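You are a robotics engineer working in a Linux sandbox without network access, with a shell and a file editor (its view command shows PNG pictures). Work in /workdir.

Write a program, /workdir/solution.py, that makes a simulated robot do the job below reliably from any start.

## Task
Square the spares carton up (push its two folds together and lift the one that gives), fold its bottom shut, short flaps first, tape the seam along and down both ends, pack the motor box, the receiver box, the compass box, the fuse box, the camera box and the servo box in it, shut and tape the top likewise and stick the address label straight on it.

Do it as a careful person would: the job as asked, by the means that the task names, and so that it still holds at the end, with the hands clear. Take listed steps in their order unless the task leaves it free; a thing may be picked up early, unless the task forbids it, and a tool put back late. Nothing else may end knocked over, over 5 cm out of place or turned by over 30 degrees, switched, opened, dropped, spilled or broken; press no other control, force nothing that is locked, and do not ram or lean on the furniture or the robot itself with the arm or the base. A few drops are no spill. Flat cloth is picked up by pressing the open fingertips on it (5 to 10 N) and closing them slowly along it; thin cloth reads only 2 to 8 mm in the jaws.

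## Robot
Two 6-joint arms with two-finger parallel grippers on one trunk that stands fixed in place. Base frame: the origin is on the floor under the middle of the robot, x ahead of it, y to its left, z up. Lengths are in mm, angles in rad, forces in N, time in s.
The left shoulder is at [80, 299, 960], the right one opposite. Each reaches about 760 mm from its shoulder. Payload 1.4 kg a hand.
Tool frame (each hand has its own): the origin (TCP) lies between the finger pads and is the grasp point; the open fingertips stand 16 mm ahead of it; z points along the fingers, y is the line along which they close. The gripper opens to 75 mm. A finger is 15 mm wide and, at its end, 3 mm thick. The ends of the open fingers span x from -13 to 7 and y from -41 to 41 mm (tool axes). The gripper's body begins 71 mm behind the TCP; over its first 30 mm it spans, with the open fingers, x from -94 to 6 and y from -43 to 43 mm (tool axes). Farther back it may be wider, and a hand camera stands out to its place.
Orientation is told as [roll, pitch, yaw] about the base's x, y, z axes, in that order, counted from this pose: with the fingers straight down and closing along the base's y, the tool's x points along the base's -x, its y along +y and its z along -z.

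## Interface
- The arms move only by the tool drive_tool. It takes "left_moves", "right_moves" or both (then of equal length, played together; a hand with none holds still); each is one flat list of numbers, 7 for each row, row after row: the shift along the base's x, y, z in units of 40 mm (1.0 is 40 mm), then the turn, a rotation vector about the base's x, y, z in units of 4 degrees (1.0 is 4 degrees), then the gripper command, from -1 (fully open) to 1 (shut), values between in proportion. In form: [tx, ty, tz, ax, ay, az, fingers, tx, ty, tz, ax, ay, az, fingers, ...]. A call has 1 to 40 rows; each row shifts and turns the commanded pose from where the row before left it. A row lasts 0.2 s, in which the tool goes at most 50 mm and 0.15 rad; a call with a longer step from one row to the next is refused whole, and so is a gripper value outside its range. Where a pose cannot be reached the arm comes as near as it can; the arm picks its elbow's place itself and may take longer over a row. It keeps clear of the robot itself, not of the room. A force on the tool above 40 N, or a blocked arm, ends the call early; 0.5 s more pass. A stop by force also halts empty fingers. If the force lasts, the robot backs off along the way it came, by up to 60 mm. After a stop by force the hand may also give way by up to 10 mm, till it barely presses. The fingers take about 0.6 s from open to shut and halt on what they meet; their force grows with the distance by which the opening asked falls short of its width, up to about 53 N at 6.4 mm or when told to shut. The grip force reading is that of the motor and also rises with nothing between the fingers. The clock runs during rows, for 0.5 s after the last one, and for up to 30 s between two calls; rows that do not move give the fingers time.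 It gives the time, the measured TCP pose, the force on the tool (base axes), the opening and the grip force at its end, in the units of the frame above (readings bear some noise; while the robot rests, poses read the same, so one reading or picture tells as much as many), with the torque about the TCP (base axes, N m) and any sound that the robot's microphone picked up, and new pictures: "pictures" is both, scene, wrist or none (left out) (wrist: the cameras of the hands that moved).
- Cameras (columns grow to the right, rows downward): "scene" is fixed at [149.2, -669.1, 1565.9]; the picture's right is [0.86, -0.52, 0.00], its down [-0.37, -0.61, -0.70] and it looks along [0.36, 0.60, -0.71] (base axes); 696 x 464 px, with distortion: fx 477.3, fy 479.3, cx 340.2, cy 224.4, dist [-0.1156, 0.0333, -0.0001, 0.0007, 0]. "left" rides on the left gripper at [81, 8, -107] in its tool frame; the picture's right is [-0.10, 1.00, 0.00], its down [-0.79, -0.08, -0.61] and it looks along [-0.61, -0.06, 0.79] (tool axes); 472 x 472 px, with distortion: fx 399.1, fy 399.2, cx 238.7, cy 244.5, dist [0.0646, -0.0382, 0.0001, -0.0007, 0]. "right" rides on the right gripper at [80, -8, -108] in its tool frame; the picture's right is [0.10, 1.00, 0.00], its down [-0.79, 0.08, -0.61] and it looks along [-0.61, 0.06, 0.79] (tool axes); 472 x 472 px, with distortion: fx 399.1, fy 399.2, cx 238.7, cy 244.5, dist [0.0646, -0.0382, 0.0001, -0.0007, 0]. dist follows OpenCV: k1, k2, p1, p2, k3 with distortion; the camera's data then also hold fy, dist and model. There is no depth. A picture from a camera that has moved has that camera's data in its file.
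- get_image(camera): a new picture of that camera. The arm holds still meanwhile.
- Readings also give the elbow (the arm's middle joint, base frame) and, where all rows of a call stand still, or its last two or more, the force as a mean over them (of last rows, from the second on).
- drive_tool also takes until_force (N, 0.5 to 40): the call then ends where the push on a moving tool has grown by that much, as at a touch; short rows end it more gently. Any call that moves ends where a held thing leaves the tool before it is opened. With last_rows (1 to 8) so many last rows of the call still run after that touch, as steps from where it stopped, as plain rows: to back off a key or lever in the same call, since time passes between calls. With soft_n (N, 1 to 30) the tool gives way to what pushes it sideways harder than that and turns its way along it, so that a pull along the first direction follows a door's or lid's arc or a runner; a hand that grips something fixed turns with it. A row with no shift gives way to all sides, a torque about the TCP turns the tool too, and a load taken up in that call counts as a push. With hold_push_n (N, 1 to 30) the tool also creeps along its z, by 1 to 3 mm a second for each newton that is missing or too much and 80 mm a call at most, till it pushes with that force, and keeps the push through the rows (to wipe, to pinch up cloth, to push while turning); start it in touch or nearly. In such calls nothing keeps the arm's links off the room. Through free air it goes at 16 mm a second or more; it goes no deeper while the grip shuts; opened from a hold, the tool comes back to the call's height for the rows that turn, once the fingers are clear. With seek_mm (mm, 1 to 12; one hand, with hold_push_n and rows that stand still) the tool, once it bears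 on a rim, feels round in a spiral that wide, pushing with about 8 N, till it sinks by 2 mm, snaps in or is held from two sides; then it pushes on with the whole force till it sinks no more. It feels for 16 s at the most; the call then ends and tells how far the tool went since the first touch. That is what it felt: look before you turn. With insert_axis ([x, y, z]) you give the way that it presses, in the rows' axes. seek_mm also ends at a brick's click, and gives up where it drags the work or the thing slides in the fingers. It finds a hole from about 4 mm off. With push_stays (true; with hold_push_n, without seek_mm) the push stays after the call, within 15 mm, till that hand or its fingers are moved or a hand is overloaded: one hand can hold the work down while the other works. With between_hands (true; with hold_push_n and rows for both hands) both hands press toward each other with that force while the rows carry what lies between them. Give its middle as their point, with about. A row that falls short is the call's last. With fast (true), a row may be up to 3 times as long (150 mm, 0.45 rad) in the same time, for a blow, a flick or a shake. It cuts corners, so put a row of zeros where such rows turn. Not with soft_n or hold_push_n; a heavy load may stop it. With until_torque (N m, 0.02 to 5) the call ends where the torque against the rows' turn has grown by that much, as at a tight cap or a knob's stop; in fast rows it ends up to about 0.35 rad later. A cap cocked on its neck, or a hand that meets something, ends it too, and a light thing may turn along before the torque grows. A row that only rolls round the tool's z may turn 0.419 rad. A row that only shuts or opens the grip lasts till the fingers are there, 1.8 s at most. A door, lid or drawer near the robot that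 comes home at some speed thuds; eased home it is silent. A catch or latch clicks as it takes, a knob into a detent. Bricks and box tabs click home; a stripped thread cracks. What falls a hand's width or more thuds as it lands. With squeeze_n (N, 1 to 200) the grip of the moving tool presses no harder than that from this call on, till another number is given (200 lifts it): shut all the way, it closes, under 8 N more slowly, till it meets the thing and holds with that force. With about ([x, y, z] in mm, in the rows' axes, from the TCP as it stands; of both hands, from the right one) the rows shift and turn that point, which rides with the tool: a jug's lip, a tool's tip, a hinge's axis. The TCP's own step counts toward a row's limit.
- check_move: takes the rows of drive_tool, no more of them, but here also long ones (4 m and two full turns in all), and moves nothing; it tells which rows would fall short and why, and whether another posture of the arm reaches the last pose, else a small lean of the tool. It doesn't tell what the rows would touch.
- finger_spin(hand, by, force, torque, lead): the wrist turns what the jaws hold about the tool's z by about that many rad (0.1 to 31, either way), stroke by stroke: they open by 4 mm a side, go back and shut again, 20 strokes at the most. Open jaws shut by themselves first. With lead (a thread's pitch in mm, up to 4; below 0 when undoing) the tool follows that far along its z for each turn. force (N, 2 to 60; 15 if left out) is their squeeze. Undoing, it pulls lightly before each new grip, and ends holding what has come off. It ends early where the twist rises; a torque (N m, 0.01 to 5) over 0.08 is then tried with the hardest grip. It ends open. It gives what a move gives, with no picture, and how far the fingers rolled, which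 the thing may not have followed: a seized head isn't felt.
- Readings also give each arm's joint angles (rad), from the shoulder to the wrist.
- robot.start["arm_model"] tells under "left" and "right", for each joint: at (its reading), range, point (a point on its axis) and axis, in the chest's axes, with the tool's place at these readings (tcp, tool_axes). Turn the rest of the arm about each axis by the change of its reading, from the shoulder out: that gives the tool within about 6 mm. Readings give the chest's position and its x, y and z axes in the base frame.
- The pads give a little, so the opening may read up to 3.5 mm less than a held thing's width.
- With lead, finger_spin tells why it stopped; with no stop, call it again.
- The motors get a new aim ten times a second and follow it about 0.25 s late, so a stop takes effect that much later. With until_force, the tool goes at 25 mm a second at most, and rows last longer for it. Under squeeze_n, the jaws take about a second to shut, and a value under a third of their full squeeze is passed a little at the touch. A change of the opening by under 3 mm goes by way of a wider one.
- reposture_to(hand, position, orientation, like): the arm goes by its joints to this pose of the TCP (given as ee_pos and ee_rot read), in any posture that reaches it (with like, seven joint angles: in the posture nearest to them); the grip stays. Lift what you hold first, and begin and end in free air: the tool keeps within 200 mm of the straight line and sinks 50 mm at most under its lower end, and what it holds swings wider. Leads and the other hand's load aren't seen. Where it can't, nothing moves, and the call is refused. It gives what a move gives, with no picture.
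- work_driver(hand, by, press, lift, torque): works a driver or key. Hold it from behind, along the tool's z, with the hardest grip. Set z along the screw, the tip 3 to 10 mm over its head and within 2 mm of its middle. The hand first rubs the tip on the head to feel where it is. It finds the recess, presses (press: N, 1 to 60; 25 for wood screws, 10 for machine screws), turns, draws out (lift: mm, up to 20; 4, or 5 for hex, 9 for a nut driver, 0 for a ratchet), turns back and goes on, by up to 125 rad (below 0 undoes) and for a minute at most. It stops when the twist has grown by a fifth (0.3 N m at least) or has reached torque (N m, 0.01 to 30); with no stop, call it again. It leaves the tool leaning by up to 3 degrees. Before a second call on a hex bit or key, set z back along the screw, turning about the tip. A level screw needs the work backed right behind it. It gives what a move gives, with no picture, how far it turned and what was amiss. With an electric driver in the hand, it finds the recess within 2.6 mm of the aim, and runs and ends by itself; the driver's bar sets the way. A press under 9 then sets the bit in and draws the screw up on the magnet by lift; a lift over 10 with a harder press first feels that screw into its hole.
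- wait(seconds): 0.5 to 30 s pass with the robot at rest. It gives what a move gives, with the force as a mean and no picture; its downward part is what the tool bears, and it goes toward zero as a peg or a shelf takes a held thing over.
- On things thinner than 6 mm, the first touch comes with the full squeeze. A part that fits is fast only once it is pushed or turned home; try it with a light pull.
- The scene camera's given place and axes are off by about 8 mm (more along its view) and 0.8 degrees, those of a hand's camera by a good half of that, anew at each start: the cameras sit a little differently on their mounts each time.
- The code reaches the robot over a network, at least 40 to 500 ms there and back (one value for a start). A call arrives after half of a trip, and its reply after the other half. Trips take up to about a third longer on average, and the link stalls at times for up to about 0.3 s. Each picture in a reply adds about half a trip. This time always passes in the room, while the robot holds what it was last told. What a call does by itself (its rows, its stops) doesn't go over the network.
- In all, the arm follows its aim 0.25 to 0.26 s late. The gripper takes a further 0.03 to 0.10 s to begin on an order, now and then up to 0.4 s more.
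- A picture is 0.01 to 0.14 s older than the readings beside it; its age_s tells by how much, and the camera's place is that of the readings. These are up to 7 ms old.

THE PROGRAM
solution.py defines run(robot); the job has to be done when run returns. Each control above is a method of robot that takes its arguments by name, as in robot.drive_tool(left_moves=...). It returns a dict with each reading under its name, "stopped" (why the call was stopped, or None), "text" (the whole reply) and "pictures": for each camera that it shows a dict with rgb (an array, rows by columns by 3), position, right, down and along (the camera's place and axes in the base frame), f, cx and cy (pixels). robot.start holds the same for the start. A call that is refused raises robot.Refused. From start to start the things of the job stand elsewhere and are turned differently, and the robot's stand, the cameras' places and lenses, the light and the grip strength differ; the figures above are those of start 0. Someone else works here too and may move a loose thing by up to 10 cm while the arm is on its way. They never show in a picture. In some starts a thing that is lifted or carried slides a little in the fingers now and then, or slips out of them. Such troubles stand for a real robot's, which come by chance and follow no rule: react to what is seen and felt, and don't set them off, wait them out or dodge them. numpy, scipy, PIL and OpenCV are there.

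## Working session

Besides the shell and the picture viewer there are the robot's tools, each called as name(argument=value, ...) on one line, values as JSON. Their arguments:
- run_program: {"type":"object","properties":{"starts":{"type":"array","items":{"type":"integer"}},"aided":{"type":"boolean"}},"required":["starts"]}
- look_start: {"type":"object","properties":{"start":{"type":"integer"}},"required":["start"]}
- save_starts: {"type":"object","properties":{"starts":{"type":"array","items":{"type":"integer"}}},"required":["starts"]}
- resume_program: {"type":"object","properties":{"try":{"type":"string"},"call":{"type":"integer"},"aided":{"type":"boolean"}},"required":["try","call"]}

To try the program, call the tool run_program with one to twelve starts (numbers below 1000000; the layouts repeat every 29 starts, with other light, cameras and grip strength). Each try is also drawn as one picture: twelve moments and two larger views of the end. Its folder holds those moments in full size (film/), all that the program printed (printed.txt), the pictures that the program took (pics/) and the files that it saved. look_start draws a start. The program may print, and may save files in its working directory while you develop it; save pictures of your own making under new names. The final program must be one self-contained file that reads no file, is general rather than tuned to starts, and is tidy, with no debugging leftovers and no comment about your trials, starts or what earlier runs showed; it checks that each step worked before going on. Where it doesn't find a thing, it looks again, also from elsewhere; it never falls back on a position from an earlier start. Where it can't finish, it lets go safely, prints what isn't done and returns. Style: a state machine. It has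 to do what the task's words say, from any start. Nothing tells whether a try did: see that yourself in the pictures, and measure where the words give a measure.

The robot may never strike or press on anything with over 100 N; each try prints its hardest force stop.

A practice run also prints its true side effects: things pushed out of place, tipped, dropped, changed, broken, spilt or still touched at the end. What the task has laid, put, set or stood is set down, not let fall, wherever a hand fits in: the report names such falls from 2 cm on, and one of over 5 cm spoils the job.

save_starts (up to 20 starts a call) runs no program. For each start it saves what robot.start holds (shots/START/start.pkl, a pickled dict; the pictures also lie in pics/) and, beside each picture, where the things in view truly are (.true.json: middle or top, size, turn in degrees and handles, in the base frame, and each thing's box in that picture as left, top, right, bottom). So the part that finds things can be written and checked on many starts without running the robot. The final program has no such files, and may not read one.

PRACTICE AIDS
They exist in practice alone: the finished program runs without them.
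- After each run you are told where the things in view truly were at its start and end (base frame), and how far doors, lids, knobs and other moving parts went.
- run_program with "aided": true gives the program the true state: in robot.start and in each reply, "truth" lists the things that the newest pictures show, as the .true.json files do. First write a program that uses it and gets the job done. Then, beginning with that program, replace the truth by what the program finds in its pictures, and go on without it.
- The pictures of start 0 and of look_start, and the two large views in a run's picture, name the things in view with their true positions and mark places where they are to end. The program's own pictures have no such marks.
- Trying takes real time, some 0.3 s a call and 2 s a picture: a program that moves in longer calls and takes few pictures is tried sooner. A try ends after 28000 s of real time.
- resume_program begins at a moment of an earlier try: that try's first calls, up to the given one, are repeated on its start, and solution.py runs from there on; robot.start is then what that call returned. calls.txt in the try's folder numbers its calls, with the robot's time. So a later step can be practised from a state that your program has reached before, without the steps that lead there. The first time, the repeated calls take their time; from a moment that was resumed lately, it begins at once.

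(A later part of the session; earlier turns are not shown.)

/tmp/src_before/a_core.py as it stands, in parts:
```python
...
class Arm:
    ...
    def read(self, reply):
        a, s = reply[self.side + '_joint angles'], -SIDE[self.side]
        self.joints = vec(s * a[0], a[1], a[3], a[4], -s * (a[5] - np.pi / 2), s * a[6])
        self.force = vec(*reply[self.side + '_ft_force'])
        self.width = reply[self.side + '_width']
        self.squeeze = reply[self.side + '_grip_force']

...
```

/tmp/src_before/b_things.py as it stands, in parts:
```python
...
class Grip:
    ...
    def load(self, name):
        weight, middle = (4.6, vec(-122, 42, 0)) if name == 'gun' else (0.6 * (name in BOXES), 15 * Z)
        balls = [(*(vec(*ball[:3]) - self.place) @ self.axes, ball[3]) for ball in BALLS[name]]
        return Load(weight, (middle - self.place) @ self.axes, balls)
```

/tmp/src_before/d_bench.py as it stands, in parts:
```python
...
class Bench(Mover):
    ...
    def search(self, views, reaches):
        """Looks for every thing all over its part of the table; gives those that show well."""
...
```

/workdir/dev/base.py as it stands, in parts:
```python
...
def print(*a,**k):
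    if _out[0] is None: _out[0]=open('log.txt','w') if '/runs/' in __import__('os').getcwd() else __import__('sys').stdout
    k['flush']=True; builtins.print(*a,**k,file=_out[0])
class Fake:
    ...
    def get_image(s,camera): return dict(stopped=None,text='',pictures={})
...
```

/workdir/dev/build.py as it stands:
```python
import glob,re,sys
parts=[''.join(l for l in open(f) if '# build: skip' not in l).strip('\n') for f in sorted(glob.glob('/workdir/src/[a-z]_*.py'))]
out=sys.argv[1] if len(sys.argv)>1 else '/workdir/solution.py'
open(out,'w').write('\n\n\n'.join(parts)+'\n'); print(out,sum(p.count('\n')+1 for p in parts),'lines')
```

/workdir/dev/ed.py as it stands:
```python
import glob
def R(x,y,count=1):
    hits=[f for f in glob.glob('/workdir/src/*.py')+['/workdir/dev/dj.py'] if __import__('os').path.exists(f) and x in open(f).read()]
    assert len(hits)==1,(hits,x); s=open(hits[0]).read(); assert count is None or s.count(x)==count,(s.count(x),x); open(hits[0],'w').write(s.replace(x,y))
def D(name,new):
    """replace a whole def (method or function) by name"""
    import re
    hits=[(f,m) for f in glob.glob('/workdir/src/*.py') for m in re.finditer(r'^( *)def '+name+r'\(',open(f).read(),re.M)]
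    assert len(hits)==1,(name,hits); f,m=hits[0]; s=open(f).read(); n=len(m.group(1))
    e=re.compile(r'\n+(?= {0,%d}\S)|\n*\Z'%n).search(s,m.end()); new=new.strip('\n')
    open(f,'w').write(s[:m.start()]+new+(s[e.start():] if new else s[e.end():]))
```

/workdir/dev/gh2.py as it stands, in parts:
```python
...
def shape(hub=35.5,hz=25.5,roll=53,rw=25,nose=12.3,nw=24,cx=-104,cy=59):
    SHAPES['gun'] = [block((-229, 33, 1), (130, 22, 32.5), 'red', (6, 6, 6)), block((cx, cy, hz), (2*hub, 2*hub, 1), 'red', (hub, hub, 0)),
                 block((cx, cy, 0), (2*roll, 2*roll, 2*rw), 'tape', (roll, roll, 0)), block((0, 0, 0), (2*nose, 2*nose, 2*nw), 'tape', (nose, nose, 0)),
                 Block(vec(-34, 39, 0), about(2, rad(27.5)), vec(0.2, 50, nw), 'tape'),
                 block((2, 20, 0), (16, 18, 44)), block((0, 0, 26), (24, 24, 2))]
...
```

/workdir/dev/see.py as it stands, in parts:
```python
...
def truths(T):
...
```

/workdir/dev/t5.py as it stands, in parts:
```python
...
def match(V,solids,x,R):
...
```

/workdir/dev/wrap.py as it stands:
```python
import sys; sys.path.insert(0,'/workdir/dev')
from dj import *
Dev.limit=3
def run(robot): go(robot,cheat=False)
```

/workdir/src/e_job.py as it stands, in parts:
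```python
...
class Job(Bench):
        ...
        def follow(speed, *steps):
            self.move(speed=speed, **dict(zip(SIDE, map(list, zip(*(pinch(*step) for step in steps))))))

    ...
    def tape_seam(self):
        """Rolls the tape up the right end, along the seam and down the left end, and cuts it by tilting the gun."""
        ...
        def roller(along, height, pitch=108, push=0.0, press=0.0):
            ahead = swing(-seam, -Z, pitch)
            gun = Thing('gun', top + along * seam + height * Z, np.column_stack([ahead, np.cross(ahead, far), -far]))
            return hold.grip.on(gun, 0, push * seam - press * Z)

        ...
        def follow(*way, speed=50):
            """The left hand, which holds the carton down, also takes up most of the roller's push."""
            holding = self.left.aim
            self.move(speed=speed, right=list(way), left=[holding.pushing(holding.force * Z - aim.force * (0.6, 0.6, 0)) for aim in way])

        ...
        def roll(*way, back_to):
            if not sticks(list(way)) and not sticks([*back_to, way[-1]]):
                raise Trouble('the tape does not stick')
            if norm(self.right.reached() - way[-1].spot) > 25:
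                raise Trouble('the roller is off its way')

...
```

```bash
cd /workdir && ls runs/073_start148/pics runs/073_start148/film; python3 - <<'EOF'
import sys; sys.path.insert(0,'/workdir/dev')
from dj import *
T=pickle.load(open('/workdir/runs/073_start148/T.pkl','rb')); print(T['red tape gun']); c=truths(list(T.values()))['carton']; print(c.place,c.axes,c.shear)
EOF
python3 - <<'EOF'
import cv2,glob,numpy as np
F=sorted(glob.glob('/workdir/runs/073_start148/pics/*.png'))[-3:]
ims=[cv2.resize(cv2.imread(f),None,fx=472/cv2.imread(f).shape[0],fy=472/cv2.imread(f).shape[0]) for f in F]
cv2.imwrite('/workdir/v/a.png',np.hstack(ims))
EOF
for r in 063_start152 063_start145 063_start147; do sed -n '/== tape_seam/,/== stow/p' runs/$r/log.txt | tail -12 | cut -c1-170; done
```

```text
runs/073_start148/film:
00_0s.png
01_28s.png
02_49s.png
03_84s.png
04_110s.png
05_132s.png
06_165s.png
07_196s.png
08_248s.png
09_314s.png
10_376s.png
11_430s.png

runs/073_start148/pics:
240_left.json
240_left.png
241_right.json
241_right.png
242_scene.json
242_scene.png
{'name': 'red tape gun', 'centre': [280.0, 121.0, 1041.0], 'size': [307.0, 125.0, 58.0], 'yaw': -43.0, 'tilt': 91, 'foot_top_z': [900.0, 1183.0], 'handles': [[218.0, 180.0, 1083.0]]}
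[430.92 -25.25 871.28] [[ 0.71  0.    0.71]
 [-0.71  0.    0.71]
 [-0.   -1.    0.  ]] 87.65200232919794
```

View /workdir/runs/073_start148/film.png

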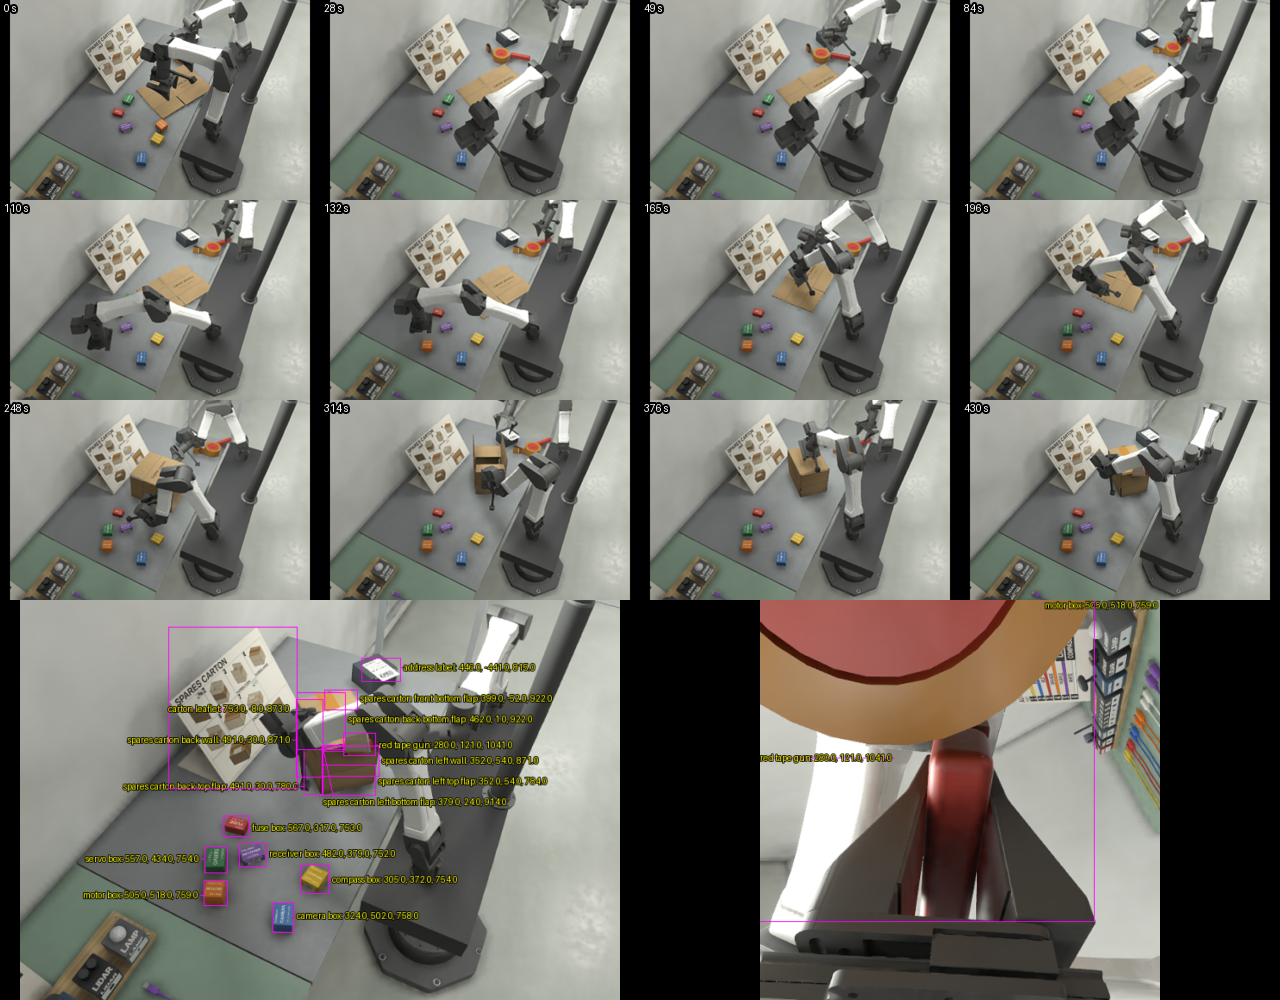

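```bash
cd /workdir && cat > solution.py <<'EOF'
import sys; sys.path.insert(0,'/workdir/dev')
from dj import *
def run(robot):
    with open('log.txt','w') as f:
        print(robot.start['text'],file=f)
        T={}
        for c in ('left','right','scene'):
            r=robot.get_image(camera=c)
            for t in r.get('truth') or []: T[t['name']]=t
        print(T['red tape gun'],file=f)
EOF
grep -l "== tape_seam" runs/05[0-9]*/log.txt runs/06*/log.txt | tail -6 | while read f; do echo $f; sed -n '/== tape_seam/,/== stow/p' $f | tail -9 | cut -c1-170; done
```

```text
runs/059_start87/log.txt
  #233 L[428 68 919] e[2 3 -5] F[0 0 19] w0 R[391 12 932] e[1 -6 -3] F[0 0 6] w22 lb=95 rb=96 th=88 !! heard: rip, rip
  #234 L[428 68 919] e[2 3 -5] F[0 -1 18] w0 R[354 42 932] e[1 -7 -4] F[0 0 6] w22 lb=95 rb=96 th=88 !! heard: rip
  #235 L[425 67 917] e[0 3 -6] F[2 -2 18] w0 R[334 58 915] e[-1 -7 4] F[-4 4 0] w22 lb=95 rb=96 th=88 !! heard: rip
  #236 L[425 67 918] e[0 2 -6] F[2 -2 17] w0 R[336 61 900] e[1 -4 5] F[-4 3 2] w22 lb=95 rb=96 th=88 !! heard: rip
  #237 L[425 67 918] e[0 2 -6] F[2 -2 18] w0 R[336 60 883] e[1 -4 5] F[-3 3 3] w22 lb=95 rb=96 th=88 
  #238 L[427 67 919] e[1 2 -4] F[1 -2 18] w0 R[337 64 884] e[2 0 5] F[-4 4 0] w22 lb=95 rb=96 th=88 !! heard: rip, snap
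  #239 L[427 66 919] e[1 2 -4] F[0 0 16] w0 R[328 76 972] e[2 3 5] F[0 1 0] w22 lb=95 rb=96 th=88 
  #240 L[448 95 955] e[-3 0 -3] F[-2 -1 0] w0 lb=95 rb=96 th=88 
== stow_gun #241 t=459
runs/059_start89/log.txt
  #562 L[426 70 839] e[2 5 -6] F[0 0 17] w0 R[388 19 855] e[3 -2 -2] F[2 1 8] w22 lt=95 rt=96 th=88 !! heard: rip, rip
  #563 L[426 70 839] e[2 4 -6] F[0 0 17] w0 R[353 52 855] e[3 -4 -3] F[0 -1 6] w22 lt=95 rt=96 th=88 !! heard: rip, rip
  #564 L[424 71 839] e[0 5 -6] F[3 0 16] w0 R[335 67 834] e[0 -6 0] F[-3 3 2] w22 lt=95 rt=95 th=88 !! heard: rip
  #565 L[424 71 839] e[0 5 -6] F[2 -1 17] w0 R[335 68 820] e[1 -4 4] F[-3 4 1] w22 lt=95 rt=94 th=88 !! heard: rip
  #566 L[424 71 839] e[0 5 -6] F[3 -1 17] w0 R[335 69 804] e[1 -3 4] F[-4 3 2] w22 lt=95 rt=94 th=88 !! heard: rip
  #567 L[426 71 840] e[2 5 -6] F[1 -2 17] w0 R[338 73 801] e[3 1 1] F[-3 6 0] w22 lt=95 rt=94 th=88 !! heard: snap
  #568 L[425 70 840] e[1 4 -6] F[-1 1 16] w0 R[328 87 893] e[2 6 5] F[0 -2 0] w22 lt=95 rt=94 th=88 
  #569 L[453 94 879] e[1 -1 -1] F[-3 -1 0] w0 lt=95 rt=94 th=88 
== stow_gun #570 t=983
runs/059_start90/log.txt
  #548 L[429 65 840] e[0 5 -4] F[0 0 17] w1 R[394 12 856] e[5 -5 -1] F[1 0 5] w22 lt=94 rt=94 th=88 !! heard: rip, rip
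  #549 L[429 65 840] e[1 4 -4] F[0 0 18] w1 R[359 46 855] e[4 -6 -2] F[0 -2 5] w22 lt=94 rt=94 th=88 !! heard: rip
  #550 L[426 65 839] e[-2 5 -6] F[1 0 18] w0 R[340 65 832] e[1 -4 -1] F[-4 5 0] w22 lt=94 rt=94 th=88 !! heard: rip
  #551 L[426 65 839] e[-2 5 -6] F[3 -1 17] w0 R[341 66 818] e[2 -3 3] F[-5 4 1] w22 lt=94 rt=94 th=88 !! heard: rip
  #552 L[426 65 839] e[-2 5 -6] F[2 -2 16] w0 R[340 66 802] e[2 -3 2] F[-3 4 1] w22 lt=94 rt=94 th=88 !! heard: rip
  #553 L[427 65 839] e[-2 5 -5] F[1 -1 18] w0 R[342 67 801] e[3 -1 1] F[-3 4 0] w22 lt=94 rt=94 th=88 !! heard: snap
  #554 L[428 64 840] e[-1 3 -5] F[0 1 17] w0 R[334 81 893] e[3 4 6] F[0 0 -2] w22 lt=94 rt=94 th=88 
  #555 L[458 90 880] e[0 2 1] F[-2 0 0] w0 lt=94 rt=94 th=88 
== stow_gun #556 t=1024
runs/059_start92/log.txt
  #513 L[432 72 840] e[6 7 -5] F[0 -1 17] w0 R[391 16 854] e[4 -5 -2] F[1 0 6] w22 lt=94 rt=93 th=88 !! heard: rip, rip
  #514 L[432 72 840] e[6 7 -5] F[0 -1 18] w0 R[356 50 855] e[4 -5 -2] F[0 -2 6] w22 lt=94 rt=93 th=88 !! heard: rip, rip
  #515 L[429 73 840] e[3 8 -5] F[1 -1 18] w0 R[339 63 832] e[3 -9 -1] F[-4 4 1] w22 lt=94 rt=93 th=88 !! heard: rip
  #516 L[428 73 839] e[2 7 -6] F[2 -2 18] w0 R[340 64 817] e[4 -7 1] F[-4 3 3] w22 lt=94 rt=93 th=88 !! heard: rip
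  #517 L[428 73 839] e[2 7 -6] F[1 -2 18] w0 R[340 65 802] e[4 -6 2] F[-3 3 1] w22 lt=94 rt=93 th=88 !! heard: rip
  #518 L[429 72 839] e[3 6 -5] F[0 0 18] w0 R[341 68 800] e[5 -3 1] F[-3 2 1] w22 lt=94 rt=93 th=88 !! heard: snap
  #519 L[429 71 840] e[3 5 -5] F[0 1 17] w0 R[330 86 892] e[2 6 4] F[-1 -2 0] w22 lt=94 rt=93 th=88 
  #520 L[453 95 877] e[-1 1 -3] F[-2 -1 0] w0 lt=94 rt=93 th=88 
== stow_gun #521 t=916
runs/059_start94/log.txt
  #586 L[429 67 841] e[-1 4 -5] F[1 0 17] w0 R[393 13 857] e[3 -5 -1] F[0 0 6] w22 lt=94 rt=94 th=88 !! heard: rip, rip
  #587 L[429 67 841] e[-1 4 -5] F[-1 0 17] w0 R[357 46 857] e[1 -7 -1] F[0 -1 5] w22 lt=94 rt=94 th=88 !! heard: rip
  #588 L[429 67 841] e[-1 4 -6] F[1 -1 16] w0 R[340 62 836] e[1 -7 2] F[-5 4 0] w22 lt=94 rt=94 th=88 !! heard: rip, rip
  #589 L[428 67 840] e[-1 4 -6] F[1 0 17] w0 R[341 64 822] e[1 -5 4] F[-5 3 3] w22 lt=94 rt=94 th=88 !! heard: rip
  #590 L[428 67 840] e[-1 4 -6] F[2 -1 18] w0 R[341 64 806] e[1 -5 4] F[-3 4 1] w22 lt=94 rt=94 th=88 !! heard: rip
  #591 L[429 67 841] e[-1 5 -5] F[1 -2 17] w0 R[342 67 806] e[3 -3 4] F[-4 4 1] w22 lt=94 rt=94 th=88 !! heard: snap
  #592 L[429 66 841] e[-1 3 -5] F[-1 1 17] w0 R[335 81 896] e[4 3 7] F[0 0 0] w22 lt=94 rt=94 th=88 
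  #593 L[459 90 885] e[1 0 4] F[0 0 -1] w0 lt=94 rt=94 th=88 
== stow_gun #594 t=1122
runs/059_start97/log.txt
  #518 L[433 80 841] e[4 9 -4] F[0 0 17] w0 R[391 22 856] e[1 -5 -1] F[2 1 7] w22 lt=95 rt=96 th=88 !! heard: rip, rip
  #519 L[433 80 841] e[5 9 -4] F[0 0 18] w0 R[355 56 856] e[1 -5 -1] F[0 0 5] w22 lt=95 rt=96 th=88 !! heard: rip, rip
  #520 L[431 80 839] e[3 10 -5] F[2 -2 18] w0 R[339 68 833] e[0 -10 0] F[-5 3 1] w22 lt=95 rt=96 th=88 !! heard: rip
  #521 L[431 80 839] e[3 10 -5] F[1 -2 16] w0 R[339 69 817] e[0 -9 2] F[-4 3 2] w22 lt=95 rt=96 th=88 !! heard: rip
  #522 L[431 80 839] e[3 10 -5] F[2 -2 17] w0 R[340 71 802] e[2 -7 3] F[-2 3 3] w22 lt=95 rt=96 th=88 !! heard: rip
  #523 L[432 80 840] e[4 10 -5] F[2 -2 17] w0 R[340 73 801] e[1 -4 2] F[-3 3 1] w22 lt=95 rt=96 th=88 !! heard: snap
  #524 L[432 79 840] e[4 8 -4] F[-1 0 16] w0 R[331 89 892] e[1 3 5] F[0 1 0] w22 lt=95 rt=96 th=88 
  #525 L[458 103 881] e[1 5 1] F[-1 0 0] w0 lt=95 rt=96 th=88 
== stow_gun #526 t=1116
```

resume_program(try="062_start148", call=201, aided=true)

```text
start 148: the program ran to its end; ended at 431 s after 3 calls; force stops 0; side effects: spares carton back bottom is still touched; spares tape gun is still touched; picture: runs/074_start148/film.png
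truly, at the start (base frame, mm): spares carton middle [400.0, 88.0, 742.0], turned -118.0 degrees; motor box middle [319.0, 294.0, 759.0], turned 159.0 degrees; spares carton inside top [360.0, 109.0, 823.0], turned -118.0 degrees; receiver box middle [482.0, 379.0, 752.0], turned -132.0 degrees; compass box middle [305.0, 372.0, 754.0], turned 175.0 degrees; fuse box middle [567.0, 317.0, 753.0], turned 10.0 degrees; camera box middle [324.0, 502.0, 758.0], turned -67.0 degrees; servo box middle [565.0, 213.0, 754.0], turned 94.0 degrees; address label middle [446.0, -441.0, 815.0], turned -119.0 degrees; spares carton back bottom flap middle [244.0, -11.0, 751.0], turned to 0.0 degrees (shut 90.0, open 0.0); spares carton back wall middle [325.0, -53.0, 751.0], turned to 178.0 degrees (shut 90.0, open 0.0); spares carton front bottom flap middle [319.0, 131.0, 742.0], turned to 0.0 degrees (shut 90.0, open 0.0); spares carton back top flap middle [406.0, -96.0, 751.0], turned to 0.0 degrees (shut 90.0, open 0.0); spares carton left bottom flap middle [336.0, 156.0, 748.0], turned to 0.0 degrees (shut 90.0, open 0.0); spares carton left wall middle [414.0, 115.0, 748.0], turned to 2.0 degrees (shut 90.0, open 0.0); spares carton front top flap middle [481.0, 46.0, 742.0], turned to 0.0 degrees (shut 90.0, open 0.0)
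truly, at the end (base frame, mm): motor box middle [505.0, 518.0, 759.0], turned 25.0 degrees; receiver box middle [482.0, 379.0, 752.0], turned -132.0 degrees; compass box middle [305.0, 372.0, 754.0], turned 175.0 degrees; fuse box middle [567.0, 317.0, 753.0], turned 10.0 degrees; camera box middle [324.0, 502.0, 758.0], turned -67.0 degrees; servo box middle [557.0, 434.0, 754.0], turned 118.0 degrees; address label middle [446.0, -441.0, 815.0], turned -119.0 degrees; red tape gun middle [282.0, 122.0, 1029.0], turned -42.0 degrees; spares carton back bottom flap middle [462.0, 1.0, 922.0], turned to 90.4 degrees (shut 90.0, open 0.0); spares carton left bottom flap middle [379.0, 24.0, 914.0], turned to 95.2 degrees (shut 90.0, open 0.0); spares carton back wall middle [491.0, 30.0, 871.0], turned to 92.4 degrees (shut 90.0, open 0.0); spares carton left wall middle [352.0, 54.0, 871.0], turned to 87.6 degrees (shut 90.0, open 0.0); spares carton front bottom flap middle [399.0, -52.0, 922.0], turned to 90.4 degrees (shut 90.0, open 0.0); spares carton back top flap middle [491.0, 30.0, 780.0], turned to 0.9 degrees (shut 90.0, open 0.0); spares carton left top flap middle [352.0, 54.0, 784.0], turned to 0.0 degrees (shut 90.0, open 0.0); carton leaflet middle [753.0, -8.0, 873.0], turned -93.0 degrees
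truly, parts that move: spares carton back bottom flap turns from 90 (shut) to 0 (open) degrees: 0 at the start, 0 to 90.4 on the way, 90.4 at the end; spares carton back wall turns from 90 (shut) to 0 (open) degrees: 178 at the start, 92.4 to 178 on the way, 92.4 at the end; spares carton front bottom flap turns from 90 (shut) to 0 (open) degrees: 0 at the start, 0 to 90.4 on the way, 90.4 at the end; spares carton back top flap turns from 90 (shut) to 0 (open) degrees: 0 at the start, 0 to 0.9 on the way, 0.9 at the end; spares carton left bottom flap turns from 90 (shut) to 0 (open) degrees: 0 at the start, 0 to 95.2 on the way, 95.2 at the end; spares carton left wall turns from 90 (shut) to 0 (open) degrees: 2 at the start, 2 to 87.6 on the way, 87.6 at the end; spares carton front top flap turns from 90 (shut) to 0 (open) degrees: 0 at the start, 0 to 0 on the way, 0 at the end; spares carton left top flap turns from 90 (shut) to 0 (open) degrees: 0 at the start, 0 to 0 on the way, 0 at the end
```

```bash
cd /workdir && grep -v "^left\|chest" runs/074_start148/log.txt; python3 - <<'EOF'
import glob,re,collections
# tape: travel per call vs number of rips, at the left end
for f in sorted(glob.glob('/workdir/runs/05[5-9]*/log.txt')):
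    for blk in re.findall(r'== tape_seam.*?\n(.*?)\n== ',open(f).read(),re.S):
        L=[l for l in blk.split('\n') if re.match(r'  #\d+ L.* R\[',l)]; o=[]; last=None
        for l in L:
            p=list(map(int,re.search(r' R\[(.*?)\]',l).group(1).split()))
            if last and p[1]>40 and last[1]>30: o.append(f"{p[2]-last[2]}{'r'*l.count('rip')}{'S'*l.count('snap')}")
            last=p
        print(f.split('/')[3][-8:],' '.join(o),end=' | ')
EOF
```

```text
clock: 429.4
right_ee_pos: [255.0, 154.4, 1050.5]
right_ee_rot: [-1.499, -0.633, 2.192]
right_ft_force: [-4.3, 3.8, -3.5]
right_torque: [0.63, 0.67, -0.07]
right_width: 21.8
right_grip_force: 52.3
right_joint angles: [1.457, 0.265, 0.0, 2.053, -0.665, 2.361, -0.878]
right_elbow: [70.1, -211.0, 1215.1]
right joints allow a turn about the tool's z of: [2.967, -1.047]
{'name': 'red tape gun', 'centre': [282.0, 122.0, 1029.0], 'size': [307.0, 125.0, 58.0], 'yaw': -42.0, 'tilt': 91, 'foot_top_z': [887.0, 1172.0], 'handles': [[219.0, 180.0, 1072.0]]}
_start35 -21r -14r -16r -1S 88 | _start62 -18r -15r -16 1rS 89 | _start62 -22r -15r -16r -2S 92 | _start72 -11r -16 -3 | _start72 -17r -14r -16 1S 87 | _start73 -19r -14r -15 0rS 88 | _start77 -21r -16r -16r 1S 90 | _start77 -22r -15r -17r -1S 92 | _start79 -20r -12r -16 1rS 87 | _start79 -8r 0 | _start79 -20r -14r -18r 1S 92 | _start81 -20r -16r -16r 1S 90 | _start81 -21r -15r -16r -2S 92 | _start83 -23r -14r -16r 0S 92 | _start83 -20r -15r -16r -4S 93 | _start84 -24r -15r -15r 0S 59 | _start84 -25r -16r -15r 1S 60 | _start84 -28r -15 -1 | _start84 -25r -14r -15r 0S 60 | _start86 -21r -13r -17r 1S 90 | start101 -21r -15r -14r -2S 89 | start101 -22r -12r -16r -1S 90 | start107 -12r -18 -1r -17 1rS 91 | start107 -21r -17r -15r -2S 94 | start109 -16r -16r -16 1rS 88 |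 start109 -21r -16r -15r -1S 92 | start113 -19r -15r -14 -1rS 58 | start113 -23r -16r -16r 0S 59 | _start87 -17r -15r -17 1rS 88 | _start89 -19r -15r -16r -1S 91 | _start89 -21r -14r -16r -3S 92 | _start90 -19r -16r -15 0rS 90 | _start90 -23r -14r -16r -1S 92 | _start92 -18r -14r -18r 0S 89 | _start92 -23r -15r -15r -2S 92 | _start94 -5r | _start94 -17r -16r -15 0rS 88 | _start94 -21rr -14r -16r 0S 90 | _start97 -17r -15r -16 0rS 90 | _start97 -23r -16r -15r -1S 91 | 
```

```bash
cd /workdir && cat > /tmp/e.py <<'EOF'
import sys; sys.path.insert(0,'/workdir/dev')
from ed import *
R("""        roll(roller(126, -27 - high / 2, 37, -5), back_to=[roller(126, -11 - high / 2, 37, -6)])
        follow(roller(126, -43 - high / 2, 37, -5))
""","""        roll(roller(126, -43 - high / 2, 37, -5), back_to=[roller(126, -11 - high / 2, 37, -6)])
""")
EOF
python3 /tmp/e.py; python3 dev/build.py solution_075.py; cp -r src src_075; timeout 500 python3 dev/sim.py 0 2 7 2>&1 | tail -12; cp dev/wrap.py solution.py; cat dev/sm
```

```text
solution_075.py 1971 lines
0: t=970 cpu=39 pics=190 clear=3 pack=8 skew=-15
2: t=1014 cpu=38 pics=200 clear=4 pack=9 skew=0
7: t=931 cpu=36 pics=180 clear=2 pack=7 skew=0
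  fold_long_flaps carton-sheet [21 23 17 14]
  lay_carton carton-sheet [14 21 58 70 53 39 29]
  fold_long_flaps carton-sheet [18 21 15 13]
  turn_for_label carton-sheet [13 32 65 69]
#!/bin/bash
# summary of runs
for d in $(ls -d /workdir/runs/${1}*); do echo -n "--- $(basename $d): "; grep -E "^==|TROUBLE|NONE|thud|Error|crack" $d/log.txt | sed -E 's/^== //; s/ t=.*//; s/^  (#[0-9]+).*heard:/\1 heard/; s/ \(the readings.*//; s/; the commanded.*//; s/a move ended early: //' | cut -c1-110 | awk '{if($1==p&&NF==2)printf "%s",$2; else printf " %s",$0; p=$1} END{print ""}'; done
```

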